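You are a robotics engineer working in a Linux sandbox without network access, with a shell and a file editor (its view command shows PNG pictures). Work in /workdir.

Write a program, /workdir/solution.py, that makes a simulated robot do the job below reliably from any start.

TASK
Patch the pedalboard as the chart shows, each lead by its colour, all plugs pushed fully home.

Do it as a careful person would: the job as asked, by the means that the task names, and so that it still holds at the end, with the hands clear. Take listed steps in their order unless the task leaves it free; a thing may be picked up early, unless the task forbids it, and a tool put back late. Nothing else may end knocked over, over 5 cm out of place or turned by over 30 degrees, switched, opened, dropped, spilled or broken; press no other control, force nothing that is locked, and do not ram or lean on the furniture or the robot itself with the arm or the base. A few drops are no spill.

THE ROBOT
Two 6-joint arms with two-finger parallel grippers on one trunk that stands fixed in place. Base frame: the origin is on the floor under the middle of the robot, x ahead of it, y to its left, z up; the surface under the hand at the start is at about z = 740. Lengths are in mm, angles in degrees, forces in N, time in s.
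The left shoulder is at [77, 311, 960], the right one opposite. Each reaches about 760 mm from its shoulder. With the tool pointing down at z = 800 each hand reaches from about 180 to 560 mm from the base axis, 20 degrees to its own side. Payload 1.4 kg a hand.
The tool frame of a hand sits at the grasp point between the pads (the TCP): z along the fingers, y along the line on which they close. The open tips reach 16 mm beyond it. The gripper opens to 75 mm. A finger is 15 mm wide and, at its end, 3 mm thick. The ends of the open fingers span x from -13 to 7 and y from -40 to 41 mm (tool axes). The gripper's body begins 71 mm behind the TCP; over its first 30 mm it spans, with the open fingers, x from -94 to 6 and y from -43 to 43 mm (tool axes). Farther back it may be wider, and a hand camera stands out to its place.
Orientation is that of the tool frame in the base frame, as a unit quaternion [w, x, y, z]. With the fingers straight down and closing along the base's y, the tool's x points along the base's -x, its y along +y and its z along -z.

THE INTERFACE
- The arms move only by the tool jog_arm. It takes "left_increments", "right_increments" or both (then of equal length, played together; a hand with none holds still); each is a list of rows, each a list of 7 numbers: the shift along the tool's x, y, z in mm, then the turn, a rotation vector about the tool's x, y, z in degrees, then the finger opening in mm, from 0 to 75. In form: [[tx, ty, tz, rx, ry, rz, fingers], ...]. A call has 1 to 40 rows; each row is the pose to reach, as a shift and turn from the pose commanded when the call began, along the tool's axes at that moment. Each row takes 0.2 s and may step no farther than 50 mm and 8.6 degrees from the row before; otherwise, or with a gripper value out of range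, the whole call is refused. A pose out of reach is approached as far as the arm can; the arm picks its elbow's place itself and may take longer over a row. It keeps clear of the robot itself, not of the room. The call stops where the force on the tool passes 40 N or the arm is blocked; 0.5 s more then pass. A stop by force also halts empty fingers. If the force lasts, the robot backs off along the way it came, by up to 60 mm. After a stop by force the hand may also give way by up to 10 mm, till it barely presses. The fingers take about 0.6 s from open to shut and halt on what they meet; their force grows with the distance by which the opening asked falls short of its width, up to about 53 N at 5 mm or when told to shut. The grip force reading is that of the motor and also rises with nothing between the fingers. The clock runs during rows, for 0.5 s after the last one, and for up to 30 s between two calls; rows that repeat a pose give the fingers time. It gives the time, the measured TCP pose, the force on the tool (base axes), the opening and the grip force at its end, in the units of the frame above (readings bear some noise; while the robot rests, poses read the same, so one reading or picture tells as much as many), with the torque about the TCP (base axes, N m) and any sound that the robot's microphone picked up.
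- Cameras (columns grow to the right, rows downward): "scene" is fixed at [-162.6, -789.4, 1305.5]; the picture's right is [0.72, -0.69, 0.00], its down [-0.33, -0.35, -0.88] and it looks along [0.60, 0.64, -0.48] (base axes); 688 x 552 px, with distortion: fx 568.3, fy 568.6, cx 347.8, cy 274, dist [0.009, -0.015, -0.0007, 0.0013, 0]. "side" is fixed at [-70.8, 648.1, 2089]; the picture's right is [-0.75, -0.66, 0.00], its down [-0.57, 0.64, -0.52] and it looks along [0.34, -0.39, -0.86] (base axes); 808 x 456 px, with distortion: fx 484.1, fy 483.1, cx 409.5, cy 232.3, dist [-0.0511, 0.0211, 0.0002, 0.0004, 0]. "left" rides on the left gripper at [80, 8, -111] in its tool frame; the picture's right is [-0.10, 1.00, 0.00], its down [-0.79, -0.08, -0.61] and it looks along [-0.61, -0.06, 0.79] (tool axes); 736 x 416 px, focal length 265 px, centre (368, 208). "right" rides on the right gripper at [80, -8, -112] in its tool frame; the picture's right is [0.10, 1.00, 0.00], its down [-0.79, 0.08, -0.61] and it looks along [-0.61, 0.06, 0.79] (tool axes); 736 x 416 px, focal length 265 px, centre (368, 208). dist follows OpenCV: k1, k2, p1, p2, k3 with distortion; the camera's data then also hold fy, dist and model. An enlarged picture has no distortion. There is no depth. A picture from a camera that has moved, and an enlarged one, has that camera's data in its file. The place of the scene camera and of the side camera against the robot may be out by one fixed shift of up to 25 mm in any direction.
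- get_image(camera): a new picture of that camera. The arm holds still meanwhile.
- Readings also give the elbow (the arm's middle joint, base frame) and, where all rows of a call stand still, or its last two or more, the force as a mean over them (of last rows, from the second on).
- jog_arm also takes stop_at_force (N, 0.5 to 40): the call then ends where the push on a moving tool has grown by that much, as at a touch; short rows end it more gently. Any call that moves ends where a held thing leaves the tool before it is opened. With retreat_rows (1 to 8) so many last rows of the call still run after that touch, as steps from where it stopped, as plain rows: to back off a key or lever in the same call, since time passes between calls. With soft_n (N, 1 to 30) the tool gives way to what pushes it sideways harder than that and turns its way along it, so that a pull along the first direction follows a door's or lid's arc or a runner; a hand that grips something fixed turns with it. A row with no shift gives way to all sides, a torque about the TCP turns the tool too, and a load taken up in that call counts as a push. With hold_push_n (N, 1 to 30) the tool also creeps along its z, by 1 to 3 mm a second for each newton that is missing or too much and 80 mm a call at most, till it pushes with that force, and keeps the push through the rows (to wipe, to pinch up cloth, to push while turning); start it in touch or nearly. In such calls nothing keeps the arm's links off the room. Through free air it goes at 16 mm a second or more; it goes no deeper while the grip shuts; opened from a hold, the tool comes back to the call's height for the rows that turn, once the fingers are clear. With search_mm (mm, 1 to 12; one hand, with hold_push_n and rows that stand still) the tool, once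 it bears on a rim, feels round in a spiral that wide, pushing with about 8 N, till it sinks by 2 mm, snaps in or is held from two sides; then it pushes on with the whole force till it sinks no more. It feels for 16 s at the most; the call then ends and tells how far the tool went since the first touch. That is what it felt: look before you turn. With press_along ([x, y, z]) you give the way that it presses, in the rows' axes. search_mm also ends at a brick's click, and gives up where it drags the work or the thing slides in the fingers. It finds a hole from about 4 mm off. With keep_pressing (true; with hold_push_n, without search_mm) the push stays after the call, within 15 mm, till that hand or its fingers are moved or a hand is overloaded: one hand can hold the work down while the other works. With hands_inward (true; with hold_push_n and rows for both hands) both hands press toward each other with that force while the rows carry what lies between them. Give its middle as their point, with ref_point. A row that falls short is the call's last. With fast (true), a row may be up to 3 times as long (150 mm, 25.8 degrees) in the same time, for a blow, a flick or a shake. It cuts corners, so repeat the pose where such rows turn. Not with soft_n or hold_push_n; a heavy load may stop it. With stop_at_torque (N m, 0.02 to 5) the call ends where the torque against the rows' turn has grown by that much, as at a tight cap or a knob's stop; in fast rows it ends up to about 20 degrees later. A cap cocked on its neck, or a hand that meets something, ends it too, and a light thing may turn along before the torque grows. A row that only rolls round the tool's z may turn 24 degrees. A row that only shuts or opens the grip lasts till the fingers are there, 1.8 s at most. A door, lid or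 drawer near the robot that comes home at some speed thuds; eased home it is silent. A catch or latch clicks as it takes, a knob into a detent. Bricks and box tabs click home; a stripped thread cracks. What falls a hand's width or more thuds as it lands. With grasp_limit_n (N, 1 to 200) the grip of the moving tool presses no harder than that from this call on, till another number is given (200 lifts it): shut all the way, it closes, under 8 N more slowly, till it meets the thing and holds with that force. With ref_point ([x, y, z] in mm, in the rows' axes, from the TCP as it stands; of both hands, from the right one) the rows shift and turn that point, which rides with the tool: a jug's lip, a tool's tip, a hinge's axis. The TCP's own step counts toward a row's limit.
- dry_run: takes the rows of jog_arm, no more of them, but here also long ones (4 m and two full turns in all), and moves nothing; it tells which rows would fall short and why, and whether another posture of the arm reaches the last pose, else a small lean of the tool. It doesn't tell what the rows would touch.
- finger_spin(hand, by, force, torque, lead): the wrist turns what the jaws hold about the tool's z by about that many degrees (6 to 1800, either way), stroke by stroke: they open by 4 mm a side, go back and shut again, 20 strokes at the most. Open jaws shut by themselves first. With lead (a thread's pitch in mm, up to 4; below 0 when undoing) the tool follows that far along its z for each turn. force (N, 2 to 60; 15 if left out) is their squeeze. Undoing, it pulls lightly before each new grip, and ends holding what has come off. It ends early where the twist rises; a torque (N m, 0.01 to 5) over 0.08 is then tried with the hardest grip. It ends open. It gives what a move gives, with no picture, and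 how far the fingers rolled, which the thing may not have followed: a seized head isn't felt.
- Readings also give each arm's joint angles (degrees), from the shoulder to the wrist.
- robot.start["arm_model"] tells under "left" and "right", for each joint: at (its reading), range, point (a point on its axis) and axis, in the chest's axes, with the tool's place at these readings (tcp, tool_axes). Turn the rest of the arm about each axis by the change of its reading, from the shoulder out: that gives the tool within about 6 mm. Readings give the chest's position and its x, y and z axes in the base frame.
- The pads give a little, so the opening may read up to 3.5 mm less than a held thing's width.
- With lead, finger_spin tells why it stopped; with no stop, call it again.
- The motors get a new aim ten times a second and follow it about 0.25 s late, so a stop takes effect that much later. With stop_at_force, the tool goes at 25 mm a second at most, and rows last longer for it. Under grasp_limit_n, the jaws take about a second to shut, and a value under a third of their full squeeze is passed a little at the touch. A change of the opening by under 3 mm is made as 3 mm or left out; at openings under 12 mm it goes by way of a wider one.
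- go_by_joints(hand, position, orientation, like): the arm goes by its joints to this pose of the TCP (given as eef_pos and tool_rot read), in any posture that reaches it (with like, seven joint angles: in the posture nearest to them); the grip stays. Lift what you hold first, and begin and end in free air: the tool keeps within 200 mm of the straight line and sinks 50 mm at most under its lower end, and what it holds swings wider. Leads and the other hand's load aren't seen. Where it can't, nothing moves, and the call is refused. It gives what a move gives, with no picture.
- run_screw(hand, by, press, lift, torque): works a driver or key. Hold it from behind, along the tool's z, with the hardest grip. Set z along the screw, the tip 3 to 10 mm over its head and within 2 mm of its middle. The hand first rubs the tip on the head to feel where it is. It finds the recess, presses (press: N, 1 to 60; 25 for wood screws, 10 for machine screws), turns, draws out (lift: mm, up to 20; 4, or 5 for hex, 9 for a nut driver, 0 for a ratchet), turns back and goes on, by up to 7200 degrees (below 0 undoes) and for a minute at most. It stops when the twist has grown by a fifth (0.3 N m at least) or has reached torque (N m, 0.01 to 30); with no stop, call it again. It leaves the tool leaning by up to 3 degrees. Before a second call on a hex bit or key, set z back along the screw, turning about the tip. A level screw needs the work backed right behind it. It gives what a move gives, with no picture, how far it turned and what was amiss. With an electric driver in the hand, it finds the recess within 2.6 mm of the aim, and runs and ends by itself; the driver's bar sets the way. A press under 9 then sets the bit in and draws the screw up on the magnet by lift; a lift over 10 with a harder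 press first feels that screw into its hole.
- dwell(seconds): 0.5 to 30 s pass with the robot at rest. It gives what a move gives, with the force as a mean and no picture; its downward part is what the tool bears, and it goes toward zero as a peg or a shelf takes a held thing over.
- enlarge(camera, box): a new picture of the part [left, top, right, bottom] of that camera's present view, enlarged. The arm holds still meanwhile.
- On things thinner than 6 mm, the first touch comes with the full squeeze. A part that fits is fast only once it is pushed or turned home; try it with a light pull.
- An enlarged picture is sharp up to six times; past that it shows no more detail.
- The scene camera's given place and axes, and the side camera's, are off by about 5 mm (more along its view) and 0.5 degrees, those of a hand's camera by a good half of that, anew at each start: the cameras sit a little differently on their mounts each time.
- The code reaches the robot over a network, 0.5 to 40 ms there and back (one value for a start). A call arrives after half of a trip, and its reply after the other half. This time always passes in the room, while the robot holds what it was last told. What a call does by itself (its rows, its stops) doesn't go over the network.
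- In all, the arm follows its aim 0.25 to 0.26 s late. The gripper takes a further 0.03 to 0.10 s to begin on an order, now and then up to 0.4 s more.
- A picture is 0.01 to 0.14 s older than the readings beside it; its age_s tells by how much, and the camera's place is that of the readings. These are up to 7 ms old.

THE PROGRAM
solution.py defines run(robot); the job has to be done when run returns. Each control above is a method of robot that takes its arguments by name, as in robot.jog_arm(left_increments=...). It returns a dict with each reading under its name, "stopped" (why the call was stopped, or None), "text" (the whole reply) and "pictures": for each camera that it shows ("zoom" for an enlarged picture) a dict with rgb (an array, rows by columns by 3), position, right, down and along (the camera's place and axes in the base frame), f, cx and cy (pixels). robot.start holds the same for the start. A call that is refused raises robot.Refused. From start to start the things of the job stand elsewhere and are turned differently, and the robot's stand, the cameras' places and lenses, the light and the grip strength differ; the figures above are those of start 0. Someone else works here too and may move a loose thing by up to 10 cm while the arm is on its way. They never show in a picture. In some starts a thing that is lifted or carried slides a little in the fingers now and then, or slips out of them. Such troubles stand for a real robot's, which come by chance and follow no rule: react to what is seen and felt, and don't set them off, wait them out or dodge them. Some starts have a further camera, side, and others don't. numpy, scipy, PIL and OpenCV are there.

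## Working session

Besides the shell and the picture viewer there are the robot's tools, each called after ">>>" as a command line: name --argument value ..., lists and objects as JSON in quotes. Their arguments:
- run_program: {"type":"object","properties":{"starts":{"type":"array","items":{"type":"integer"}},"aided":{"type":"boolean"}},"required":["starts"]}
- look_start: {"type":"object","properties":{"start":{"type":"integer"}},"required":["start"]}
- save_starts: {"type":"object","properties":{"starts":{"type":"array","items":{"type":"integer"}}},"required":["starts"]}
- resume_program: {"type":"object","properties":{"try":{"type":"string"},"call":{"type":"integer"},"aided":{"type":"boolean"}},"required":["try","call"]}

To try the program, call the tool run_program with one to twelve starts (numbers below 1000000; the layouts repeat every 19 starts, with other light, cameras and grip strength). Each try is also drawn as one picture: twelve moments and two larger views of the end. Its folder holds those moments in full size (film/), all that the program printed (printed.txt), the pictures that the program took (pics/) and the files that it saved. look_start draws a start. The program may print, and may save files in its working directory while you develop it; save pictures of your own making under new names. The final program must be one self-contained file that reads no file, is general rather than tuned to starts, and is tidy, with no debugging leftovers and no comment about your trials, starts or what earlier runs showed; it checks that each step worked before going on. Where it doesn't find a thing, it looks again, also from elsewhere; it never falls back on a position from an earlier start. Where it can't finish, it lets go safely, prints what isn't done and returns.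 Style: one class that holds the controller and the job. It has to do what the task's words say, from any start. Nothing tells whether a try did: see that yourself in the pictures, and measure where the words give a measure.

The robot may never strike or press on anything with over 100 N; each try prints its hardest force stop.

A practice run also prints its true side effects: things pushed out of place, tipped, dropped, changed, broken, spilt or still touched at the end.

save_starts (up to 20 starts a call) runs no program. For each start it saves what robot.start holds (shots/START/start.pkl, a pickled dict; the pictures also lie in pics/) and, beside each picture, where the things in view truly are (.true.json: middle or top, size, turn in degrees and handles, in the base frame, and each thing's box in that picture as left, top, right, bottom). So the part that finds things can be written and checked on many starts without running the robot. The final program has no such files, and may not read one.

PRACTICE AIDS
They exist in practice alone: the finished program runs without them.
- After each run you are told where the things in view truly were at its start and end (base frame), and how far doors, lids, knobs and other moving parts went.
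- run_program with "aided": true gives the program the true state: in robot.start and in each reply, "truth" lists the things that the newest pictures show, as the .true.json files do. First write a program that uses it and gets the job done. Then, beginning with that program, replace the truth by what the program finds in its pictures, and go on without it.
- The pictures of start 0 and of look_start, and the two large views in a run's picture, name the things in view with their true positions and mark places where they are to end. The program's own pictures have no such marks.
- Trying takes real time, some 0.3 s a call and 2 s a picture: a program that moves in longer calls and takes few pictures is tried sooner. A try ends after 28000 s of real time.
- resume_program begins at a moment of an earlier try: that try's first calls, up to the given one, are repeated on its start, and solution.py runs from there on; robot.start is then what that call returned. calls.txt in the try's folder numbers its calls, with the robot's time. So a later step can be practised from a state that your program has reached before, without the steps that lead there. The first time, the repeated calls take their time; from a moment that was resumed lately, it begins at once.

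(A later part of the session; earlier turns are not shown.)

```bash
cd /workdir && cat dev/dbg.py dev/ed.py dev/build.sh dev/lg.sh tmp/one.py tmp/full.py tmp/m1.py; cat src/a_geom.py
```

```text
import pickle, time, glob, os
class Debug(Patcher):
    def __init__(s,robot):
        s.tr=[]; s.moves=[]; s.out=open('log.txt','w'); s.truth=robot.start.get('truth'); s.calls=0
        super().__init__(s.proxy(robot))
    def say(s,*a):
        with np.printoptions(precision=2,suppress=True,linewidth=220): print(f'[{s.calls}]',*a,file=s.out,flush=True)
    def trace(s,tag,**d):
        d2={k:(Record(**{a:b for a,b in vars(v).items() if a!='rgb'}) if isinstance(v,Record) else v) for k,v in d.items()}
        s.tr.append(dict(tag=tag,call=s.calls,t=s.reading['t'],truth=s.truth,state=s.state.copy(),arms={h:dict(q=a.q.copy(),order=a.order.copy(),play=a.play.copy(),friction=a.friction.copy(),eye=a.eye.copy(),gaze=a.gaze.copy(),w=s.width(a),pose=s.pose(a)) for h,a in s.arms.items()},**d2))
        with np.printoptions(precision=2,suppress=True,linewidth=220):
            s.say(tag,' '.join(f'{k}={round(float(v),2) if isinstance(v,(float,np.floating)) else v}' for k,v in d.items() if not isinstance(v,Record) and not k.startswith('_')))
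        if tag in ('inspect','aim'): s.say('   TRUE',s.true_gap(d.get('jack',getattr(s,'jack',0))))
    def plug_in(s,arm,jack): s.jack=jack; s.snap('plug_in',hand=arm.hand,jack=jack); return super().plug_in(arm,jack)
    def true_gap(s,jack):
        T=s.truth or []
        b=[t for t in T if t['name']=='pedalboard']
        if not b: return None
        b=b[0]; R=turn([0,0,b['yaw']+90]); out=[]
        for t in T:
            if 'patch plug' in t['name']:
                l=(np.array(t['centre'])-[b['centre'][0],b['centre'][1],740])@R-JACKS[jack]
                if np.linalg.norm(l)<70 and abs(l[1])<15: out.append((l.round(1),t.get('tilt'),t.get('yaw')))
        return b['centre'],b['yaw'],out
    def look(s,arm,*a,**k):
        v=super().look(arm,*a,**k); s.trace('look',hand=arm.hand,view=v); return v
    def send(s,*tracks):
        ok=super().send(*tracks)
        for arm,orders in tracks:
            s.moves.append(dict(hand=arm.hand,call=s.calls,order=np.array(orders[-1]),q=arm.q.copy(),F=s.force(arm),M=np.array(s.reading[arm.hand+'_torque']),ok=ok,t=s.reading['t'],pose=s.pose(arm),w=s.width(arm),text=s.reading['text']))
        odd=[l for l in s.reading['text'].split('\n') if not l.startswith(('left_','right_','chest','t:','left joints','right joints','stops so','stopped in'))]
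        if odd: s.say('NOTE',odd)
        return ok
    def push_home(s,jack): s.jack=jack; s.snap('push_home',jack=jack); return super().push_home(jack)
    def locate(s,colour,count): s.snap('locate',colour=colour); return super().locate(colour,count)
    def snap(s,tag='',**extra):
        d={k:v for k,v in vars(s).items() if k not in ('robot','out','tr','moves')}
        def strip(o):
            if isinstance(o,Record):
                if hasattr(o,'view'): o.view=None
                for v in vars(o).values(): strip(v)
        for a in s.arms.values(): strip(a)
        d['reading']={k:v for k,v in d['reading'].items() if k!='pictures'}
        d['extra']=extra
        pickle.dump(d,open(f'snap_{s.calls}.pkl','wb')); s.say('SNAP',tag,{k:v for k,v in extra.items() if not isinstance(v,Record)})
    @classmethod
    def resume(cls,robot,run,call):
        s=cls.__new__(cls); vars(s).update(pickle.load(open(f'/workdir/runs/{run}/snap_{call}.pkl','rb')))
        s.tr=[]; s.moves=[]; s.out=open('log.txt','w'); s.robot=s.proxy(robot); return s
    def proxy(s,robot):
        class Proxy:
            start=robot.start; Refused=robot.Refused
            def __getattr__(p,name):
                def f(**k):
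                    s.calls+=1; r=getattr(robot,name)(**k)
                    if r.get('truth') is not None: s.truth=r['truth']
                    return r
                return f
        return Proxy()
    def save(s): pickle.dump(s.moves,open('moves.pkl','wb')); s.save2()
    def save2(s): pickle.dump(s.tr,open('trace.pkl','wb'))
def sub(f,a,b,c=None):
    f='/workdir/src/'+f
    s=open(f).read()
    if c is None:
        assert s.count(a)==1,(a,s.count(a)); s=s.replace(a,b)
    else:
        assert s.count(a)==1,(a,s.count(a))
        i=s.index(a); j=s.index(b,i); s=s[:i]+c+s[j:]
    open(f,'w').write(s)
#!/bin/bash
# build.sh [experiment file]
cd /workdir
cat src/*.py > dev/sol.py
if [ -n "$1" ]; then cat dev/sol.py dev/dbg.py "$1" > solution.py; else cp dev/sol.py solution.py; fi
python3 -m py_compile solution.py
#!/bin/bash
# lg.sh run [pattern]
grep -v '\] look' /workdir/runs/$1/log.txt | grep -E "${2:-.}" | cut -c1-${3:-230}
def run(robot):
    d=Debug(robot)
    try:
        any(d.find_board(d.take_turn(h)) for h in HANDS)
        for h in HANDS: d.calibrate(d.take_turn(h))
        d.chart={'red':(0,2),'yellow':(3,6),'green':(4,7),'blue':(1,5)}
        d.patch('blue',[])
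    finally: d.save()
def run(robot):
    d=Debug(robot)
    try: d.run()
    finally: d.save()
import sys; sys.path.insert(0,'dev')
from tools import *
m=pickle.load(open(f'runs/{sys.argv[1]}/moves.pkl','rb'))
for x in m:
    if int(sys.argv[2])<=x['call']<=int(sys.argv[3]): print(x['call'],x['hand'][0],x['ok'],x['pose'][0],'lead',x['order']-x['q'],'F',x['F'],x['w'])
"""Patches a pedalboard as its chart shows, with two soft arms that are guided by their hand cameras."""
from collections import Counter
from itertools import chain, islice, product
from types import SimpleNamespace as Record

import cv2
import numpy as np
from scipy.spatial.transform import Rotation

HANDS = ("left", "right")
SIDE = {"left": 1, "right": -1}
JOINTS = [0, 1, 3, 4, 5, 6]  # the entries of a joint reading that move
UP = np.array([0.0, 0.0, 1.0])
TABLE = 740.0


# ---------------------------------------------------------------- geometry

def unit(v):
    return v / (np.linalg.norm(v, axis=-1, keepdims=True) + 1e-12)


def turn(vector):
    """Rotation matrix of a rotation vector in degrees."""
    return cv2.Rodrigues(np.radians(np.asarray(vector, float)))[0]


def turn_of(matrix):
    return np.degrees(Rotation.from_matrix(matrix).as_rotvec())


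def wrap(angle):
    return (angle + 180.0) % 360.0 - 180.0


def heading(v):
    return np.degrees(np.arctan2(v[1], v[0]))


def toward(yaw):
    return np.array([np.cos(np.radians(yaw)), np.sin(np.radians(yaw)), 0.0])


def tool_axes(yaw, lean, bank=0.0):
    """A tool that points down, leans its fingers toward yaw, and has its camera behind them."""
    return turn([0, 0, yaw]) @ turn([bank, 0, 0]) @ turn([0, -lean, 0]) @ np.diag([-1.0, 1.0, -1.0])


def yaw_of(axes):
    return heading(axes[:, 1]) - 90


def slope_of(way):
    return np.degrees(np.arcsin(np.clip(way[2], -1, 1)))


def forward(arm, q, jacobian=False):
    """Place and axes of the tool at joint angles q; on request also their change per degree."""
    axes, shift, lines, points = np.eye(3), np.zeros(3), [], []
    for axis, point, angle in zip(arm.axes, arm.points, q - arm.zero):
        lines.append(axes @ axis)
        points.append(axes @ point + shift)
        step = turn(axis * angle)
        shift = shift + axes @ (point - step @ point)
        axes = axes @ step
    place, axes = axes @ arm.tcp + shift, axes @ arm.tool
    if not jacobian:
        return place, axes
    lines = np.array(lines)
    return place, axes, np.vstack([np.radians(np.cross(lines, place - np.array(points))).T, lines.T])


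def inverse(arm, place, axes, margin=0.0):
    """Joint angles, elbow up, that put the tool there and keep a margin to the limits; or None."""
    wrist = place - axes @ arm.wrist - arm.points[0]
    swing = heading(wrist) * arm.axes[0, 2]
    weight = np.array([1, 1, 1, 3, 3, 3.0])
    q = np.array([swing, 25, 90, 50, 90, 0.0])
    q[5] = np.clip(np.sign(arm.axes[5, 2]) * wrap(heading(axes[:, 1]) - 90 - heading(wrist)), -110, 110)
    for _ in range(25):
        now, now_axes, jac = forward(arm, q, True)
        miss = np.r_[place - now, turn_of(axes @ now_axes.T)]
        if np.abs(miss).max() < 0.01:
            room = np.minimum(q - arm.limits[:, 0], arm.limits[:, 1] - q)
            return q if room.min() >= margin and q[2] >= 25 + margin else None
        jac = jac * weight[:, None]
        step = np.linalg.solve(jac.T @ jac + 0.01 * np.eye(6), jac.T @ (miss * weight))
        q = np.clip(q + step * min(1.0, 25 / np.abs(step).max()), arm.limits[:, 0], arm.limits[:, 1])
    return None


# ---------------------------------------------------------------- cameras

def project(view, points):
    local = (points - view.place) @ view.axes
    return view.f * local[..., :2] / np.maximum(local[..., 2:], 1.0) + view.centre


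def rays(view, pixels):
    flat = (np.asarray(pixels, float) - view.centre) / view.f
    return np.concatenate([flat, np.ones(flat.shape[:-1] + (1,))], -1) @ view.axes.T


def on_level(view, pixels, z):
    """Where the rays through these pixels meet the level plane z."""
    ray = rays(view, pixels)
    return view.place + ray * (z - view.place[2]) / np.minimum(ray[..., 2:], -1e-3)


def placed(view, place, axes):
    return Record(**{**vars(view), "place": place, "axes": axes})


def nudged(view, step, pivot):
    spin = turn(step[:3])
    return placed(view, pivot + spin @ (view.place - pivot) + step[3:6], spin @ view.axes)


def sample(image, pixels):
    grid = pixels.reshape(len(pixels), -1, 2).astype(np.float32)
    found = cv2.remap(image, grid, None, cv2.INTER_LINEAR, borderMode=cv2.BORDER_REPLICATE)
    return found.reshape(pixels.shape[:-1] + image.shape[2:])


def inside(view, pixels, border=3):
    height, width = view.rgb.shape[:2]
    return ((pixels > border) & (pixels < [width - 1 - border, height - 1 - border])).all(-1)
```

```bash
cd /workdir && sed -n 1,420p src/f_job.py
```

```text
    def through(self, arm, poses, spacing=30.0):
        """Joint readings along straight moves through these poses, or None."""
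        path, start = [], self.pose(arm)
        for pose in poses:
            leg = self.line(arm, *pose, spacing, start)
            if leg is None:
                return None
            path, start = path + leg, pose
        return path

    def pass_through(self, arm, poses, pace):
        path = self.through(arm, poses, 0.9 * pace)
        return path is not None and self.follow(arm, path, pace)

    def travel(self, arm, place, axes, height=TABLE + 135):
        """Goes up, over and down to a pose; the way bends toward easy reach where it has to."""
        here, here_axes = self.pose(arm)
        place = np.asarray(place, float)
        if np.linalg.norm(place[:2] - here[:2]) < 25:
            height = 0
        for bend in (0, 15, 40, 80):
            over = [self.within_reach(arm, np.r_[spot[:2], max(spot[2], height)], bend) for spot in (here, place)]
            poses = [(over[0], here_axes), (over[1], axes), (place, axes)]
            if bend:
                middle = self.within_reach(arm, (over[0] + over[1]) / 2, 2 * bend)
                poses.insert(1, (middle, tool_axes(self.bearing(arm, middle), 20)))
            path = self.through(arm, poses)
            if path is not None:
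                return self.follow(arm, path, 35)
        self.trace("no way", start=here, stop=place)
        return False

    @staticmethod
    def within_reach(arm, place, step):
        """A place moved by up to step toward the distance from the shoulder at which the arm is freest."""
        out = (place - arm.points[0]) * [1, 1, 0]
        return place + unit(out) * np.clip(330 - np.linalg.norm(out), -step, step)

    def take_turn(self, hand):
        """Parks the other arm at its side, and returns this one."""
        for other in self.arms.values():
            if other.hand != hand and not other.parked:
                self.park(other)
        return self.arms[hand]

    def park(self, arm):
        arm.parked = self.travel(arm, [290, SIDE[arm.hand] * 490, 970], tool_axes(SIDE[arm.hand] * 20, 12))

    # ------------------------------------------------------------ room to work

    def on_board(self, points):
        origin, axes = self.board_frame()
        return (points - origin) @ axes

    def from_board(self, points):
        origin, axes = self.board_frame()
        return origin + np.asarray(points, float) @ axes.T

    def inward(self):
        """The way into the jacks."""
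        return toward(self.state[-1])

    def headroom(self, points, margin):
        """How far the lowest of these points is above the board, the plugs in it and the chart."""
        local = self.on_board(points)[:, None]
        blocks = np.array(BLOCKS + [(-100, JACKS[jack, 1] - 7, -54, JACKS[jack, 1] + 7, 55) for jack in self.plugged])
        over = ((local[..., :2] > blocks[:, :2] - margin) & (local[..., :2] < blocks[:, 2:4] + margin)).all(2)
        return np.where(over, local[..., 2] - blocks[:, 4], 99).min()

    def hand_fits(self, arm, place, axes, opening):
        """Whether the hand can come down to a pose without meeting the board or the table."""
        fingers = np.vstack([(FINGER_SKIN + [0, opening / 2, 0]) * [1, side, 1] for side in (-1, 1)])
        camera = place + axes @ arm.eye - 22 * UP
        return (self.headroom(place + fingers @ axes.T, 1) > -5 and self.headroom(place + PALM @ axes.T, 10) > 10
                and self.headroom(camera[None], 28) > 6 and camera[2] > TABLE + 12)

    def clutter(self, points, colours):
        """The share of these points on the table that have one of these leads lying there."""
        cells = np.clip((points[..., :2] - CORNER) / CELL + 0.5, 0, np.array(GROUND.shape[:2]) - 1).astype(int)
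        return sum(self.lying[colour][cells[..., 0], cells[..., 1]].mean() for colour in colours)

    def crowding(self, points, colour):
        """How much these points on the table are in the way of the other leads, lying loose or looped between their jacks."""
        x, y, _ = self.on_board(points).T
        loops = [JACKS[list(jacks), 1] for jacks in self.chart.values() if all(jack in self.plugged for jack in jacks)]
        return (self.clutter(points, set(TINTS) - {colour})
                + 0.1 * sum(((x > -245) & (y > ends.min() - 25) & (y < ends.max() + 25)).mean() for ends in loops))

    def in_the_open(self, place, way):
        """Whether a plug lying there is clear of the board and of the robot's stand."""
        ground = self.footprint(place - RADIUS * UP, way, range(-30, 51, 8), (0, 8, 16))
        return place[0] > 240 and self.headroom(ground, 2) >= 0

    @staticmethod
    def footprint(place, way, along, aside):
        """A grid of points beside and along a lying plug."""
        side = np.cross(UP, way)
        return np.array([place + s * way + sign * t * side for s in along for t in aside for sign in (-1, 1)])

    # ------------------------------------------------------------ finding things

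    def find_board(self, arm):
        """Looks for the board from above, as if it had never been seen."""
        self.grip(arm, 75)
        return any(self.travel(arm, [x, SIDE[arm.hand] * y, 950], tool_axes(0, 15)) and self.spot_board(arm, self.look(arm))
                   for x, y in ((420, 100), (390, -20), (420, 230), (330, 100)))

    def calibrate(self, arm):
        """Learns the camera's place on its mount, and the arm's offsets from views of the board."""
        side, centred, sighted = SIDE[arm.hand], False, 0
        self.grip(arm, 75)
        for x, y, z, yaw, lean in ((-100, 60, 210, 0, 15), (-170, 210, 140, -5, 5), (-140, 210, 135, -40, 25),
                                   (-140, 60, 135, 20, 28), (-190, 280, 150, 40, 5), (-150, 120, 170, -20, 20)):
            if centred and sighted >= 4:
                break
            place = self.from_board([x, side * y, z])
            axes = tool_axes(side * yaw, lean)
            place = next((spot for spot in (self.within_reach(arm, place, step) for step in (0, 30, 60, 100, 140))
                          if self.joints_for(arm, spot, axes, 3) is not None), None)
            if place is not None and self.travel(arm, place, axes):
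                centred = centred or self.centre_camera(arm)
                sighted += self.sight_board(arm, self.look(arm)) is not None
        return sighted >= 2

    def read_chart(self, arm):
        """Looks over the board at the chart, from up to three places; tells whether it was read."""
        self.grip(arm, 75)
        chart = self.from_board([310, 0, 160])
        for aside, z, lean in ((0, 1000, 60), (90, 1040, 55), (-60, 1060, 50)):
            place = np.array([430, SIDE[arm.hand] * np.clip(SIDE[arm.hand] * chart[1] + aside, 0, 300), z])
            if self.travel(arm, place, tool_axes(heading(chart - place), lean)):
                view = self.look_at(arm, chart, 380)
                for row in pedal_rows(view)[:3]:
                    size = np.linalg.norm(row.span) * 400 / view.f
                    self.chart = wiring(self.look_at(arm, view.place + 400 * rays(view, row.middle), size)) or {}
                    if self.chart:
                        self.trace("chart", chart=self.chart)
                        return True
        return False

    def survey(self, spot):
        """Looks down on a spot of the table with the nearer hand, and maps the leads there."""
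        arm = self.nearer_arm(spot)
        self.take_turn(arm.hand)
        self.grip(arm, 75)
        for step, lean in product((0, 25, 50, 90, 130, 180, 240), (0, 10)):
            place = self.within_reach(arm, np.r_[spot[:2], TABLE + 160], step)
            axes = tool_axes(0.6 * self.bearing(arm, place), lean)
            if self.joints_for(arm, place, axes, 3) is not None and self.travel(arm, place, axes):
                break
        view = self.look(arm)
        maps, at = colour_maps(view), project(view, GROUND)
        local = self.on_board(GROUND)
        seen = (inside(view, at) & (sample(self.own_fingers(arm, view), at) == 0)
                & (np.linalg.norm(GROUND - view.place, axis=-1) < 480) & ((local[..., 0] < -56) | (np.abs(local[..., 1]) > 230)))
        for colour, lying in self.lying.items():
            lying[seen] = sample(maps[colour], at)[seen]
        return arm, view, maps

    def nearer_arm(self, spot):
        """The arm at work if it reaches a spot with ease, else the nearer one."""
        return min(self.arms.values(), key=lambda arm: max(np.linalg.norm((spot - arm.points[0])[:2]), 430) + 20 * arm.parked)

    def loose_plugs(self, arm, view, maps, colour):
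        """The plugs of a colour that a survey shows lying about."""
        seated = [project(view, self.from_board(plug_in_jack(jack, colour, self.plugged[jack]).place))
                  for jack in self.chart[colour] if jack in self.plugged]
        return [plug for plug in find_plugs(view, maps, colour) if plug.place[0] > 150
                and all(np.linalg.norm(project(view, plug.place) - pixel) > 14 for pixel in seated)]

    def locate(self, colour, count):
        """Searches the table for the loose plugs of a colour, beginning where that lead was last seen."""
        side = np.sign(JACKS[list(self.chart[colour]), 1].sum())
        stations = [self.from_board([x, y * side, 0]) for x, y in
                    ((-90, 450), (-190, 450), (30, 450), (-170, 230), (-170, 0), (-170, -230), (-130, -450), (30, -450))]
        spots = list(self.last_seen.get(colour, []))
        spots += sorted(stations, key=lambda spot: np.linalg.norm(spot - spots[0])) if spots else stations
        found, over, visited, spare = [], set(), [], 3
        while spots and len(found) < count and spare and len(visited) < 16:
            visited.append(spots.pop(0))
            arm, view, maps = self.survey(visited[-1])
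            spare -= bool(found)
            cable = GROUND[cv2.erode(self.lying[colour], np.ones((2, 2), np.uint8)) > 0.6]
            unseen = np.linalg.norm(cable[:, None] - np.array(visited), axis=-1).min(1)
            if len(cable) > 8 and unseen.max() > 70 and len(visited) % 4:
                spots.insert(0, cable[unseen.argmax()])
            for plug in self.loose_plugs(arm, view, maps, colour):
                if len(found) < count and all(np.linalg.norm(plug.place - other.place) > 22 or other.view is view for other in found):
                    seen = self.examine(arm, plug, 6)
                    if seen is None:
                        if np.linalg.norm(plug.place - np.array(visited), axis=1).min() > 40:
                            spots.insert(0, plug.place)
                    elif all(np.linalg.norm(seen.place - other.place) > 12 for other in found):
                        seen.view = view
                        found.append(seen)
            if found:
                ground = on_level(view, np.moveaxis(np.indices(view.rgb.shape[:2])[::-1], 0, -1), TABLE)
                near = np.linalg.norm(ground - found[0].place, axis=-1) < 200
                over |= {other for other in TINTS if other != colour and lies_under(maps[colour] * near, maps[other] * near)}
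        if found:
            self.last_seen[colour] = [np.mean([plug.place for plug in found], 0)]
        self.trace("located", colour=colour, plugs=[(plug.place.round(), round(heading(plug.way))) for plug in found], over=over)
        return found, over

    def examine(self, arm, plug, doubt):
        """Looks closely at a loose plug that lies within doubt mm of where it was thought to be; or None.

        The result also tells whether another lead lies across its barrel (covered) or its pin (pinned).
        """
        view = self.look_at(arm, plug.place, 60 + 2 * doubt)
        maps = colour_maps(view)
        slopes = np.clip(slope_of(plug.way) + np.array([-12, 0, 12]), -80, 80)
        found = [other for other in find_plugs(view, maps, plug.colour, plug.place[2], slopes)
                 if np.linalg.norm(other.place - plug.place) < doubt + 10]
        if not found:
            self.trace("examine", found=None)
            return None
        found = min(found, key=lambda other: np.linalg.norm(other.place - plug.place))
        hidden, sight = self.own_fingers(arm, view, 0.5), found.place - view.place
        spread = [8, 8, 1.5 + 6e4 / (sight @ sight), 10, 10]
        best = best_fit((fit_plug(view, moved(found, np.r_[sight * rise / sight[2], 0, 0]), spread, hidden=hidden)
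                         for rise in (0, 6, -6, 12, 19, 27, 36)), 0.75)
        axis = project(view, best.place + np.arange(REAR, TIP)[:, None] * best.way)
        others = sum(sample(maps[colour], axis[None])[0] for colour in TINTS if colour != plug.colour) > 0.6
        best.covered, best.pinned = others[:24].sum() > 2, others.sum() > 2
        self.trace("examine", place=best.place, yaw=heading(best.way), slope=slope_of(best.way), score=best.score,
                   share=best.share, view=view, plug=best, crossed=others.sum())
        return best if best.share > 0.4 else None

    # ------------------------------------------------------------ plugs in the hand

    @staticmethod
    def grasp_pose(plug, sense, lean):
        """The tool's pose that holds a barrel with the pin away from the camera (sense 1) or toward it (-1)."""
        axes = tool_axes(heading(sense * plug.way), lean + slope_of(sense * plug.way))
        hold = np.array([0.08 * lean - 0.5, 0, 9.4 + 0.07 * lean])
        return plug.place - (4.5 if sense > 0 else 0.0) * plug.way - axes @ hold, axes

    def can_grasp(self, arm, plug, sense, lean, margin=3.0):
        place, axes = self.grasp_pose(plug, sense, lean)
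        return (all(self.joints_for(arm, place + rise * UP, axes, margin) is not None for rise in (0, 55))
                and self.hand_fits(arm, place, axes, 30))

    def grasp_cost(self, arm, plug, sense, lean):
        """Grows with the cables where the fingers will close, and with what went wrong with this grasp before."""
        lanes = self.footprint(plug.place, plug.way, range(-14, 9, 2), range(9, 22, 2))
        return (60 * self.clutter(lanes, set(TINTS) - {plug.colour}) + 2 * self.tried_near(plug.colour, plug.place)
                + 4 * self.setbacks[plug.colour, arm.hand, sense, lean, round(heading(plug.way) / 30)])

    def tried_near(self, colour, place):
        """How often that lead has been reached for at this place."""
        return sum(np.linalg.norm(place - other) < 22 for other in self.reached_for[colour])

    def pick(self, arm, plug, sense, lean):
        """Takes a loose plug by its barrel and lifts it a little; tells whether it is in the hand."""
        self.take_turn(arm.hand)
        self.setbacks[plug.colour, arm.hand, sense, lean, round(heading(plug.way) / 30)] += 1
        self.reached_for[plug.colour].append(plug.place)
        place, axes = self.grasp_pose(plug, sense, lean)
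        self.grip(arm, 50)
        if not self.travel(arm, place + 55 * UP, axes):
            return False
        pinned = plug.pinned
        for height, doubt in ((24, 26), (3, 8)):
            plug = self.examine(arm, plug, doubt)
            if plug is None or not self.can_grasp(arm, plug, sense, lean, -1.0):
                return False
            place, axes = self.grasp_pose(plug, sense, lean)
            arm.opening, pinned = 30.0, pinned or plug.pinned
            if not self.move(arm, place + (height + 1) * UP, axes, pace=10):
                return False
            self.settle(arm, place + height * UP, axes, 1.2, plug.way, tries=3)
        again = self.examine(arm, plug, 4)
        plug = again if again and again.share > 0.6 else plug
        self.settle(arm, *self.grasp_pose(plug, sense, lean), 0.9, plug.way, tries=2, learn=False)
        place, axes = self.pose(arm)
        self.grip(arm, 0)
        arm.held = Record(colour=plug.colour, place=(plug.place - place) @ axes * [1, 0, 1],
                          way=unit(plug.way @ axes * [1, 0, 1]), up=UP @ axes, sense=sense, origin=plug)
        self.trace("picked", w=self.width(arm), F=self.force(arm), place=arm.held.place, way=arm.held.way, sense=sense, lean=lean, pinned=pinned)
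        if pinned and self.holds(arm) and self.hand_fits(arm, place + 8 * UP - 50 * plug.way, axes, 14):
            self.carry(arm, [(place + 8 * UP - 50 * plug.way, axes)], 8)
        if self.holds(arm) and self.carry(arm, [(self.pose(arm)[0] + 30 * UP, axes)], 8):
            return True
        self.release(arm, 34)
        return False

    def holds(self, arm):
        return arm.held is not None and 11 < self.width(arm) < 15.5

    def check_hold(self, arm, view):
        """Measures in a view how a plug held by its rear sits in the fingers; tells whether it was made out."""
        view = self.in_tool(arm, view)
        starts = sorted(product((0, 5, -5, 10, -10, 15), (0, 9, -9, 18, -18)), key=lambda start: abs(start[0]) + 0.7 * abs(start[1]))
        best = best_fit((fit_plug(view, moved(arm.held, np.r_[slide * arm.held.way, 0, tilt]), [2, 0.7, 2, 1, 8], sides=False)
                         for slide, tilt in starts), 0.72)
        self.trace("hold", place=best.place, pitch=slope_of(best.way), share=best.share, view=view, plug=best)
        if best.share > 0.5:
            arm.held = best
        return best.share > 0.5

    @staticmethod
    def pose_holding(held, place, way):
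        """The tool's pose that gives a held plug this place and way."""
        ahead, mine = held.sense * way, held.sense * held.way
        aside, across = unit(np.cross(UP, ahead)), unit(np.array([0, 1, 0]) - mine * mine[1])
        axes = np.array([ahead, aside, np.cross(ahead, aside)]).T @ np.array([mine, across, np.cross(mine, across)])
        return place - axes @ held.place, axes

    def nearest_holding(self, arm, place, way):
        """Like pose_holding, but the plug turns less and tilts where the wrist cannot do it; or None."""
        axes = self.pose_holding(arm.held, place, way)[1]
        twist = wrap(yaw_of(axes) - self.bearing(arm, place))
        for less, tilt in sorted(product(np.arange(0, 1, 0.12), (0, 10, 20, 30)), key=lambda pair: 100 * pair[0] + pair[1]):
            eased = turn(-less * twist * UP) @ axes @ turn([0, -tilt, 0])
            if self.joints_for(arm, place - eased @ arm.held.place, eased, 3) is not None:
                return place - eased @ arm.held.place, eased
        return None

    def held_plug(self, arm):
        place, axes = self.pose(arm)
        return Record(colour=arm.held.colour, place=place + axes @ arm.held.place, way=axes @ arm.held.way, up=UP)

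    def carry(self, arm, poses, pace=15):
        """Moves the held plug through these poses of the tool; tells whether it got there."""
        return self.pass_through(arm, poses, pace) and self.holds(arm)

    def release(self, arm, opening):
        """Opens the fingers and lifts them off the plug."""
        self.grip(arm, opening)
        arm.held = None
        any(self.move(arm, self.within_reach(arm, self.pose(arm)[0] + 50 * UP, step), pace=10) for step in (0, 10, 25))

    def raise_plug(self, arm):
        """Lifts the held plug to a height at which it clears the board."""
        here = self.held_plug(arm)
        pose = self.nearest_holding(arm, np.r_[here.place[:2], TABLE + 100], here.way)
        return pose is not None and self.carry(arm, [pose])

    def set_down(self, arm):
        """Puts the held plug where a hand can take it to its jack, or else wherever it can."""
        colour, origin = arm.held.colour, arm.held.origin
        self.last_seen[colour] = [self.held_plug(arm).place, origin.place]
        if self.holds(arm):
            self.raise_plug(arm)
            for place, way in islice(chain(self.staging_spots(arm), [(origin.place, origin.way)]), 6):
                poses = [self.pose_holding(arm.held, place + rise * UP, way) for rise in (70, 1)]
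                if not self.holds(arm) or self.carry(arm, poses):
                    break
            self.last_seen[colour].insert(0, self.held_plug(arm).place)
        self.release(arm, 40)

    # ------------------------------------------------------------ laying leads ready

    def restage(self, plugs, jacks):
        """Moves a lead so that its plugs can be taken from behind; tells whether there was a way to try."""
        options = []
        for plug, arm, sense, lean in product(plugs, self.arms.values(), (-1, 1), (20, 30, 10, 40)):
            if plug.free and self.can_grasp(arm, plug, sense, lean):
                others = [other.place for other in plugs if other is not plug]
                curl = np.sign(np.cross(plug.way, others[0] - plug.place)[2]) if others else SIDE[arm.hand]
                cost = (self.grasp_cost(arm, plug, sense, lean) + abs(lean - 22) / 15 + 1.5 * (curl != SIDE[arm.hand])
                        + np.linalg.norm((plug.place - arm.points[0])[:2]) / 150)
                options.append((cost, arm, plug, sense, lean, curl))
        if not options:
            return False
        _, arm, plug, sense, lean, curl = min(options, key=lambda option: option[0])
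        if self.pick(arm, plug, sense, lean) and not (len(jacks) == 2 and self.lay_lead(arm, curl)):
            self.set_down(arm)
        return True

    def lay_lead(self, arm, curl):
        """Lifts the whole lead and lays it across in front of the board, where its own bend turns both pins to the board.

        Curl is 1 if the cable bends round to the left of the held plug, and -1 if to the right. Tells whether it was laid.
        """
        colour, side, start = arm.held.colour, SIDE[arm.hand], self.held_plug(arm)
        options = []
        for x, y, slant in product(range(240, 441, 25), range(0, 571, 30), (-30, -15, 0, 15)):
            touch = np.array([x, self.state[-3] + side * y, TABLE + RADIUS])
            way = toward(curl * (slant - 90))
            end = touch + 340 * way
            ends = np.vstack([self.footprint(end, way, range(-20, 51, 10), (0, 12, 24)),
                              self.footprint(touch, way, range(0, 131, 10), (0, 15, 30))])
            if min(end[0], x) < 235 or max(abs(touch[1]), abs(end[1])) > 620 or self.headroom(ends - RADIUS * UP, 8) < 0:
                continue
            outer = max(side * self.on_board(np.array([touch, end]))[:, 1])
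            cost = (100 * self.crowding(ends, colour) + abs(outer - 360) / 60 + abs(slant + 10) / 20
                    + 40 * self.crowding(self.footprint(touch, way, range(130, 320, 10), (0, 20, 40)), colour)
                    + max(0, 340 - x) / 40 + max(0, 280 - end[0]) / 25)
            options.append((cost, touch, way))
        for cost, touch, way in sorted(options, key=lambda option: option[0])[:60]:
            poses = self.laying_path(arm, start, touch, way)
            if poses:
                self.trace("lay", touch=touch, way=heading(way), cost=cost)
                if not self.carry(arm, poses, 18):
                    break
                self.lying[colour][:] = 0
                self.last_seen[colour] = [touch + 210 * way, touch + 60 * way, touch + 340 * way]
                self.release(arm, 40)
                return True
        return False

    def laying_path(self, arm, start, touch, way):
        """Poses that raise the lead till it hangs free, touch its other plug down, and lay the cable along a way."""
        top = self.nearest_holding(arm, touch + 95 * way + 348 * UP, way)
        if top is None:
            return None
        boot = -unit((top[1] @ arm.held.way) * [1, 1, 0])
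        poses = []
        for rise in (120, 220, 300):
            spots = (start.place + (touch - start.place) * share * [1, 1, 0] + rise * UP for share in np.arange(0, 1.1, 0.2))
            poses.append(next(filter(None, (self.nearest_holding(arm, spot, start.way) for spot in spots)), None))
        poses.append(self.nearest_holding(arm, touch - 95 * boot + 348 * UP, -boot))
        poses += [self.nearest_holding(arm, touch + out * way + rise * UP, way)
                  for out, rise in ((190, 300), (270, 235), (325, 160), (355, 83), (355, 28))]
        if any(pose is None for pose in poses):
            return None
        last = unit((poses[-1][1] @ arm.held.way) * [1, 1, 0])
```

```bash
cd /workdir && sed -n 421,830p src/f_job.py
```

```text
        poses.append(self.pose_holding(arm.held, touch + 340 * way + UP, last))
        fits = last @ way > 0.6 and self.hand_fits(arm, *poses[-1], 40) and self.through(arm, poses) is not None
        return poses if fits else None

    def open_jacks(self, colour):
        return [jack for jack in self.chart[colour] if jack not in self.plugged]

    def anchor(self, colour):
        """Where a lead's cable leaves its plug in a jack, or would do so midway between its jacks; in the board's frame."""
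        jacks = [jack for jack in self.chart[colour] if jack in self.plugged] or list(self.chart[colour])
        return JACKS[jacks].mean(0) + [BOOT - COLLAR, 0, 0]

    def resting_spots(self, colour):
        """Places and ways, the best first, in which the loose plug of a lead can wait in the open."""
        anchor, options = self.anchor(colour), []
        for x, y, side, yaw in product(range(-130, 91, 20), range(90, 241, 30), (-1, 1), range(10, 161, 20)):
            place, way = self.from_board([anchor[0] + x, anchor[1] + side * y, RADIUS]), toward(self.state[-1] + side * yaw)
            if np.hypot(x, y) < 255 and self.in_the_open(place, way):
                cost = (80 * self.crowding(self.footprint(place, way, range(-30, 51, 8), (0, 8, 16)), colour) + max(0, x + 20) / 40
                        + abs(yaw - 0.25 * y) / 15 + abs(y - 170) / 60 + max(0, 275 - place[0]) / 15 + 2 * self.tried_near(colour, place))
                options.append((cost, place, way))
        return [option[1:] for option in sorted(options, key=lambda option: option[0])]

    def staging_spots(self, arm):
        """The resting spots that the held plug can be put in; first those from which it can be plugged in, even if it springs round."""
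        colour, spots = arm.held.colour, []
        for place, way in self.resting_spots(colour):
            pose = self.pose_holding(arm.held, place, way)
            if len(spots) < 50 and self.hand_fits(arm, *pose, 40) and self.joints_for(arm, *pose, 2) is not None:
                spots.append((place, way))
        for springs, (place, way) in product(((0, -18, 18), (0, -8, 8), (0,), ()), spots):
            if all(self.plan_plugging([Record(colour=colour, place=place, way=turn(spring * UP) @ way, free=True)], self.open_jacks(colour))
                   for spring in springs):
                self.trace("stage", place=place, way=heading(way), springs=springs)
                yield place, way

    def cable_grasps(self, colour):
        """Looks for where a hand can take a lead by its cable, near a loose plug if one shows.

        Returns the arm, the place, the tool's axes and how far the plug is from there; or None.
        """
        spot = self.last_seen.get(colour, [self.from_board(self.anchor(colour) - [70, 0, 0])])[0]
        ends = [plug.place for plug in self.loose_plugs(*self.survey(spot), colour)]
        cable = GROUND[cv2.erode(self.lying[colour], np.ones((2, 2), np.uint8)) > 0.6]
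        anchor, options = self.from_board(self.anchor(colour)), []
        for place in cable[::max(1, len(cable) // 60)]:
            near = cable[np.linalg.norm(cable - place, axis=1) < 13]
            place, (sizes, ways) = near.mean(0), np.linalg.svd(near - near.mean(0), full_matrices=False)[1:]
            loose = min((np.linalg.norm(place - end) for end in ends), default=max(40, 290 - np.linalg.norm(place - anchor)))
            if len(near) < 8 or sizes[1] > 0.45 * sizes[0] or loose < 34 or np.linalg.norm(place - anchor) < 50:
                continue
            cost = (60 * self.clutter(self.footprint(place, ways[0], range(-10, 11, 2), range(9, 20, 2)), TINTS)
                    + loose / 25 + 3 * self.tried_near(colour, place))
            for arm, sense, lean in product(self.arms.values(), (-1, 1), (12, 30)):
                axes = tool_axes(heading(sense * ways[0]), lean)
                options.append((cost + lean / 20 + abs(wrap(yaw_of(axes) - self.bearing(arm, place))) / 60
                                + np.linalg.norm((place - arm.points[0])[:2]) / 200, arm, place, axes, loose))
        for _, arm, place, axes, loose in sorted(options, key=lambda option: option[0]):
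            tool = place - 2 * UP - axes @ [6, 0, 16]
            if self.hand_fits(arm, tool, axes, 30) and all(self.joints_for(arm, tool + rise * UP, axes, 3) is not None for rise in (0, 60)):
                return arm, place, axes, loose
        return None

    def tug(self, colour):
        """Takes a lead by its cable and lays its loose end in the open; tells whether there was a way to try."""
        grasp = self.cable_grasps(colour)
        if grasp is None:
            return False
        arm, place, axes, loose = grasp
        self.reached_for[colour].append(place)
        self.trace("tug", hand=arm.hand, place=place, yaw=yaw_of(axes), loose=loose)
        self.grip(self.take_turn(arm.hand), 34)
        tips = 2 * UP + axes @ [6, 0, 16]
        for rise in (60, 20):
            if not self.travel(arm, place - tips + rise * UP, axes):
                return True
            view, across = self.look_at(arm, place, 110), place + np.arange(-30, 31)[:, None] * axes[:, 1]
            cable = across[sample(colour_maps(view)[colour], project(view, across)[None])[0] > 0.6]
            if len(cable):
                nearest = cable[np.linalg.norm(cable - place, axis=1).argmin()]
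                place = cable[np.linalg.norm(cable - nearest, axis=1) < 8].mean(0)
        self.follow(arm, self.line(arm, place - tips, axes, 8) or [arm.q], 8, learn=False)
        self.grip(arm, 0)
        self.trace("tugging", w=self.width(arm))
        if 1.5 < self.width(arm) < 15:
            self.drag(arm, colour, place, loose)
        self.release(arm, 40)
        return True

    def drag(self, arm, colour, start, loose):
        """Lifts a cable that is held about loose mm from its plug, and lowers it so that the plug lies in a resting spot."""
        anchor, (tool, axes) = self.from_board(self.anchor(colour)), self.pose(arm)
        leash = 500 if len(self.open_jacks(colour)) == 2 else max(np.linalg.norm(start - anchor), 295 - 1.3 * loose)
        for spot, _ in self.resting_spots(colour)[::4]:
            out = unit((spot - anchor) * [1, 1, 0])
            lift = min(loose + 70, 0.7 * leash)
            points = [start + lift * UP, spot + 30 * out + (lift - 20) * UP, spot - min(loose, 90) * out + 15 * UP]
            points = [anchor + unit(point - anchor) * min(np.linalg.norm(point - anchor), leash) for point in points]
            yaws = [self.bearing(arm, point) + share * wrap(yaw_of(axes) - self.bearing(arm, start))
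                    for point, share in zip(points, (0.9, 0.7, 0.7))]
            poses = [(point + tool - start, turn((yaw - yaw_of(axes)) * UP) @ axes) for point, yaw in zip(points, yaws)]
            if np.linalg.norm(spot - start) > 70 and self.hand_fits(arm, *poses[-1], 40) and self.through(arm, poses):
                self.pass_through(arm, poses, 12)
                self.lying[colour][:] = 0
                self.last_seen[colour] = [spot, start]
                return

    # ------------------------------------------------------------ the jacks

    def before_jack(self, held, jack, gap, rise=0.0):
        """The tool's pose with the pin's tip that far in front of a jack."""
        return self.pose_holding(held, self.from_board(JACKS[jack] + [-gap - TIP, 0, rise]), self.inward())

    def plan_plugging(self, plugs, jacks):
        """The best arm, plug, lean and jack for plugging in at once, or None."""
        options = []
        for plug, arm, lean in product(plugs, self.arms.values(), (24, 18, 30, 37, 14)):
            if not (plug.free and self.can_grasp(arm, plug, 1, lean)):
                continue
            place, axes = self.grasp_pose(plug, 1, lean)
            held = Record(place=(plug.place - place) @ axes, way=plug.way @ axes, sense=1)
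            others = [other.place for other in plugs if other is not plug]
            for jack in jacks:
                poses = [self.before_jack(held, jack, gap, rise) for gap, rise in ((20, 55), (12, 0), (-DEPTH - 12, 0))]
                if any(self.joints_for(arm, *pose, 2.5) is None for pose in poses):
                    continue
                cost = (self.grasp_cost(arm, plug, 1, lean) + abs(lean - 25) / 8 + 3 * (lean < 16)
                        + max(np.linalg.norm((poses[1][0] - arm.points[0])[:2]), 400) / 60)
                cost += 4 * (SIDE[arm.hand] * JACKS[jack, 1] < -75)
                if others:
                    curl = np.sign(np.cross(plug.way, others[0] - plug.place)[2])
                    cost += 6 * (curl * (JACKS[sum(jacks) - jack, 1] - JACKS[jack, 1]) < 0)
                    boot = self.from_board([JACKS[jack, 0] + BOOT - COLLAR, JACKS[jack, 1], RADIUS])
                    away, way = np.linalg.norm(others[0] - boot), unit(others[0] - boot)
                    left = boot + min(away, 270) * way
                    cost += (40 * self.crowding(self.footprint(left, way, range(-40, 41, 10), (0, 20)), plug.colour)
                             + 3 * (not self.in_the_open(left, way)) - min(away, 330) / 40)
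                options.append((cost, arm, plug, lean, jack))
        return min(options, key=lambda option: option[0])[1:] if options else None

    def tip_offset(self, arm, jack):
        """Where the pin's tip is, from the mouth of a jack, in the board's axes."""
        plug = self.held_plug(arm)
        return self.on_board(plug.place + TIP * plug.way) - JACKS[jack]

    def bring(self, arm, jack):
        """Carries the held plug to a point above and before its jack, and sees how the board and the plug stand."""
        return (self.raise_plug(arm) and self.carry(arm, [self.before_jack(arm.held, jack, 25, 55)]) and self.resight_board(arm)
                and self.check_hold(arm, self.look_at(arm, self.held_plug(arm).place, 90)))

    def aim(self, arm, jack):
        """Brings the pin's tip to the mouth of a jack, looking at both on the way."""
        if self.tip_offset(arm, jack)[2] > 20 and not self.carry(arm, [self.before_jack(arm.held, jack, 20, 45)], 10):
            return False
        for gap, tolerance in ((12, 1.5), (4, 0.8), (4, 0.5), (4, 0.5)):
            tip, goal = arm.held.place + TIP * arm.held.way, self.before_jack(arm.held, jack, gap)
            if np.linalg.norm(self.tip_offset(arm, jack) + [gap, 0, 0]) > 6 and not self.carry(arm, [goal], 10):
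                return False
            self.settle(arm, *goal, tolerance, self.inward(), tip)
            if not (self.holds(arm) and self.resight_board(arm)):
                return False
            view = self.look_at(arm, self.held_plug(arm).place + 25 * self.inward(), 110)
            if not self.check_hold(arm, view):
                return False
            self.sight_board(arm, view)
            offset = self.tip_offset(arm, jack)
            self.trace("aim", gap=gap, off=offset, way=self.held_plug(arm).way @ self.board_frame()[1])
            if gap < 5 and np.linalg.norm(offset[1:]) < 0.9:
                break
        return np.linalg.norm(offset[1:]) < 3

    def push(self, arm, newtons):
        """Presses the held plug lightly along the jacks, wherever it has got to."""
        order = self.pressing(arm, arm.held.place, newtons * self.inward(), 1.5 * self.inward() * np.sign(newtons))
        return self.sweep((arm, self.shaken(arm, order, 1.2, 0.7)))

    def insert(self, arm, jack):
        """Slides the aimed plug in as far as the jack's catch; tells whether it is well inside."""
        for depth in (-1, 2, 6):
            goal = self.joints_for(arm, *self.before_jack(arm.held, jack, -depth), -2.0)
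            if goal is None or not self.follow(arm, [goal], 8):
                return False
            self.trace("enter", off=self.tip_offset(arm, jack), jack=jack)
            if self.tip_offset(arm, jack)[0] < depth - 3.5:
                break
        for newtons in (3, 5, 7, 8, 9, 10, 11, 11):
            self.push(arm, newtons)
            depth = self.tip_offset(arm, jack)[0] - FLEX * newtons
            self.trace("push", n=newtons, depth=depth, off=self.tip_offset(arm, jack))
            if not 3 < depth < DEPTH - CATCH - 3.5:
                break
        self.push(arm, 0)
        return self.tip_offset(arm, jack)[0] > 7 and np.linalg.norm(self.tip_offset(arm, jack)[1:]) < 5

    def plug_in(self, arm, jack):
        """Takes the held plug to a jack and pushes it in, or else puts it down again."""
        colour = arm.held.colour
        self.lying[colour][:] = 0
        self.last_seen[colour] = [self.from_board([-170, JACKS[sum(self.chart[colour]) - jack, 1] * 2 - JACKS[jack, 1], 0]),
                                  arm.held.origin.place]
        there = False
        for _ in range(4):
            there = self.holds(arm) and (there or self.bring(arm, jack)) and self.aim(arm, jack)
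            if there and self.insert(arm, jack):
                self.plugged[jack] = CATCH
                return self.drive_home(arm, jack)
            if self.holds(arm) and np.linalg.norm(self.tip_offset(arm, jack)) < 20:
                self.carry(arm, [self.before_jack(arm.held, jack, 12)], 6)
        self.set_down(arm)
        self.find_board(arm)

    def inspect(self, arm, jack):
        """Looks at a jack from where the hand is, and notes how far its plug stands out; tells whether it saw the plug."""
        view = self.look_at(arm, self.from_board(JACKS[jack] - [20, 0, 0]), 110)
        hidden = self.own_fingers(arm, view, 0.5)
        view = self.sight_board(arm, view) or self.in_board(arm, view)
        fit = max((fit_plug(view, plug_in_jack(jack, self.colour_for(jack), gap), [4, 1, 0.5, 2, 2], hidden)
                   for gap in (0, 4, 8, 11, 14, 18, 22)), key=lambda fit: fit.share)
        self.trace("inspect", jack=jack, gap=JACKS[jack, 0] - COLLAR - fit.place[0], share=fit.share, place=fit.place - JACKS[jack], way=fit.way, view=view, plug=fit)
        if fit.share > 0.35:
            self.plugged[jack] = JACKS[jack, 0] - COLLAR - fit.place[0]
        return fit.share > 0.35

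    def check_jacks(self, jacks):
        """Looks at the jacks of one pedal from above, and from other sides for a plug that it misses."""
        y, missed, views = JACKS[jacks, 1].mean(), list(jacks), 0
        for x, aside, yaw, lean in ((-105, 0, 0, 12), (-90, 35, -20, 25), (-90, -35, 20, 25)):
            place = self.from_board([x, y + aside, 118])
            arm = self.take_turn(self.nearer_arm(place).hand)
            self.grip(arm, 75)
            if self.travel(arm, place, tool_axes(self.state[-1] + yaw, lean)) and self.resight_board(arm):
                missed, views = [jack for jack in missed if not self.inspect(arm, jack)], views + 1
            if not set(missed) & set(self.plugged):
                return
        for jack in missed if views else ():
            self.plugged.pop(jack, None)

    # ------------------------------------------------------------ pushing home

    def can_press(self, arm, pose, point, force):
        """Whether the arm reaches a pose from above, and its joints have the room to press with a force there."""
        q = self.joints_for(arm, *pose, 1)
        if q is None or self.joints_for(arm, pose[0] + 45 * UP, pose[1], 1) is None:
            return False
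        order = q + yield_of(arm, q, point, force)
        place, axes = forward(arm, order)
        return min(*(order - arm.limits[:, 0]), *(arm.limits[:, 1] - order), order[2] - 15, off_stand(place + axes @ arm.eye) / 4) > 3

    def other_arm(self, arm):
        return next(other for other in self.arms.values() if other is not arm)

    def plan_holding(self, arm, jack):
        """A pose with the shut fingertips on a bare part of a pedal beside a jack, and the force to hold it with; or None."""
        options = [(SIDE[arm.hand] * (y - JACKS[jack, 1]) / 10 - newtons + lean / 100, y, newtons, lean)
                   for y, newtons, lean in product(BARE_SPOTS, (24, 18, 13), (0, 10, 20, 30, 38))
                   if 95 < SIDE[arm.hand] * (y - JACKS[jack, 1]) < 245]
        for _, y, newtons, lean in sorted(options):
            spot = self.from_board([8, y, BOXES[0][1][2]])
            axes, force = tool_axes(self.bearing(arm, spot), lean), -newtons * (UP + 0.4 * self.inward())
            if self.can_press(arm, (spot - axes @ FINGERTIPS, axes), FINGERTIPS, force):
                return Record(place=spot - axes @ FINGERTIPS, axes=axes, force=force, y=y, lean=lean)
        return None

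    def hold_board(self, arm, jack):
        """Sets the fingertips on a pedal; returns the force with which they can keep the board from sliding, or None."""
        hold = self.plan_holding(arm, jack)
        if hold is None or not self.travel(arm, hold.place + 45 * UP, hold.axes):
            return None
        self.grip(arm, 0)
        self.sight_board(arm, self.look(arm))
        hold = self.plan_holding(arm, jack) or hold
        self.trace("holding", y=hold.y, lean=hold.lean, force=hold.force)
        if not self.pass_through(arm, [(hold.place + rise * UP, hold.axes) for rise in (22, 1)], 7):
            return None
        return hold.force if self.sweep((arm, self.shaken(arm, self.pressing(arm, FINGERTIPS, -5 * UP, -2 * UP), 1.0)), pace=15) else None

    def drive_home(self, arm, jack):
        """Pushes the held plug past the jack's catch while the other hand holds the board, lets go and looks."""
        helper, home = self.other_arm(arm), self.before_jack(arm.held, jack, -DEPTH)
        if self.hand_fits(arm, *home, 20) and self.can_press(arm, home, arm.held.place, 24 * self.inward()):
            force = self.hold_board(helper, jack)
            if force is not None:
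                self.shove(arm, helper, jack, force)
                self.sweep((helper, self.shaken(helper, helper.q, 1.0)))
                self.move(helper, self.pose(helper)[0] + 45 * UP, pace=12)
        self.release(arm, 27)
        self.doubt_board(3)
        if not (self.resight_board(arm) and self.inspect(arm, jack)):
            self.check_jacks([jack])

    def shove(self, arm, helper, jack, hold):
        """Gives ever firmer pushes, eased off each time, until the plug snaps in or the board gives way."""
        way = self.inward()
        self.push(arm, 8)
        for newtons in (20, 22, 24, 26, 28):
            light, firm = (self.pressing(arm, arm.held.place, force * way, way) for force in (8, newtons))
            rest, down, back = (self.pressing(helper, FINGERTIPS, force) for force in (-6 * UP, hold * UP, hold))
            push = self.shaken(arm, firm, 1.0)
            ran = self.sweep((arm, [light] + push + [light]), (helper, [down] + [back] * len(push) + [rest]))
            self.trace("shove", n=newtons, heard=self.heard, off=self.tip_offset(arm, jack), jack=jack, helper=self.on_board(self.pose(helper)[0]))
            if not ran or "snap" in self.heard or self.tip_offset(arm, jack)[0] - 8 * FLEX > DEPTH + 3:
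                break
        self.push(arm, 0)

    def pushing_pose(self, arm, jack):
        """A pose in which the arm can take hold of the plug in a jack and push hard, or None."""
        place = self.from_board(plug_in_jack(jack, None, self.plugged[jack] + 3).place)
        for lean in (40, 34, 46, 28, 22):
            axes = tool_axes(self.state[-1], lean)
            if all(self.can_press(arm, (place + step * self.inward() - axes @ [0, 0, 8], axes), np.array([0, 0, 8]), 25 * self.inward())
                   for step in (0, self.plugged[jack])):
                return place - axes @ [0, 0, 8], axes
        return None

    def push_home(self, jack):
        """Takes hold again of a plug that is not home, and pushes it."""
        self.setbacks[jack] += 1
        arms = [arm for arm in self.arms.values() if self.pushing_pose(arm, jack) and self.plan_holding(self.other_arm(arm), jack)]
        if not arms:
            return
        arm = self.take_turn(max(arms, key=lambda arm: SIDE[arm.hand] * JACKS[jack, 1]).hand)
        self.grip(arm, 27)
        for rise, tolerance in ((45, 9), (16, 1.2), (0, 0.8)):
            pose = self.pushing_pose(arm, jack)
            if pose is None or not (self.travel if rise > 20 else self.move)(arm, pose[0] + rise * UP, pose[1]):
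                return
            self.settle(arm, pose[0] + rise * UP, pose[1], tolerance, self.inward())
            if rise and not self.resight_board(arm) or rise > 20 and self.inspect(arm, jack) and self.plugged[jack] < HOME:
                return
        self.grip(arm, 0)
        place, axes = self.pose(arm)
        barrel = self.from_board(plug_in_jack(jack, None, self.plugged[jack]).place)
        arm.held = Record(colour=self.colour_for(jack), place=(barrel - place) @ axes * [1, 0, 1], way=self.inward() @ axes, sense=1)
        if self.holds(arm):
            self.drive_home(arm, jack)
        else:
            self.release(arm, 27)
            self.check_jacks([jack])

    # ------------------------------------------------------------ the job

    def patch(self, colour, waiting):
        """Plugs in both ends of a lead; a waiting lead that lies on top of it goes first."""
        for _ in range(14):
            proud = [jack for jack in self.chart[colour] if self.plugged.get(jack, 0) > HOME and self.setbacks[jack] < 2]
            if proud:
                self.push_home(proud[0])
                continue
            jacks = self.open_jacks(colour)
            if not jacks:
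                return
            plugs, over = self.locate(colour, len(jacks))
            first = [other for other in waiting if other in over]
            if first:
                waiting.remove(first[0])
                self.patch(first[0], waiting)
            elif not (self.advance(plugs, jacks, choosy=True) or self.tug(colour) or self.advance(plugs, jacks, choosy=False)):
                return

    def advance(self, plugs, jacks, choosy):
        """Plugs one of these plugs in, or lays it ready for that; tells whether there was a way to try.

        A choosy try leaves alone a plug that is covered or has often been reached for in vain.
        """
        for plug in plugs:
            plug.free = not (choosy and (plug.covered or self.tried_near(plug.colour, plug.place) > 2))
        plan = self.plan_plugging(plugs, jacks)
        if plan is None:
            return self.restage(plugs, jacks)
        arm, plug, lean, jack = plan
        self.trace("plan", hand=arm.hand, colour=plug.colour, lean=lean, jack=jack)
        if self.pick(arm, plug, 1, lean):
            self.plug_in(arm, jack)
        return True

    def undone(self):
        return [jack for jack in range(len(JACKS)) if self.plugged.get(jack, DEPTH) > HOME]

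    def work(self):
        """Does the job; returns what is left undone."""
        if not any(self.find_board(self.take_turn(hand)) for hand in HANDS):
            return ["the pedalboard was not found"]
        for hand in HANDS:
            self.calibrate(self.take_turn(hand))
        if not any(self.read_chart(self.take_turn(hand)) for hand in HANDS[::-1]):
            return ["the chart could not be read"]
        for _ in range(3):
            waiting = sorted(self.chart, key=lambda colour: -np.ptp(JACKS[list(self.chart[colour]), 1]))
            while waiting:
                self.patch(waiting.pop(0), waiting)
            for jack in range(0, len(JACKS), 2):
                self.check_jacks([jack, jack + 1])
            if not self.undone():
                break
            for jack in self.undone():
                self.setbacks[jack] = 0
        return [f"the {self.colour_for(jack)} plug is not {'home in' if jack in self.plugged else 'in'} {JACK_NAMES[jack]}"
                for jack in self.undone()]

    def run(self):
        missing = self.work()
        for arm in self.arms.values():
            self.park(arm)
        print("Not done: " + "; ".join(missing) + "." if missing else "All four leads are patched and their plugs are home.")

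    def trace(self, tag, **data):
        pass
```

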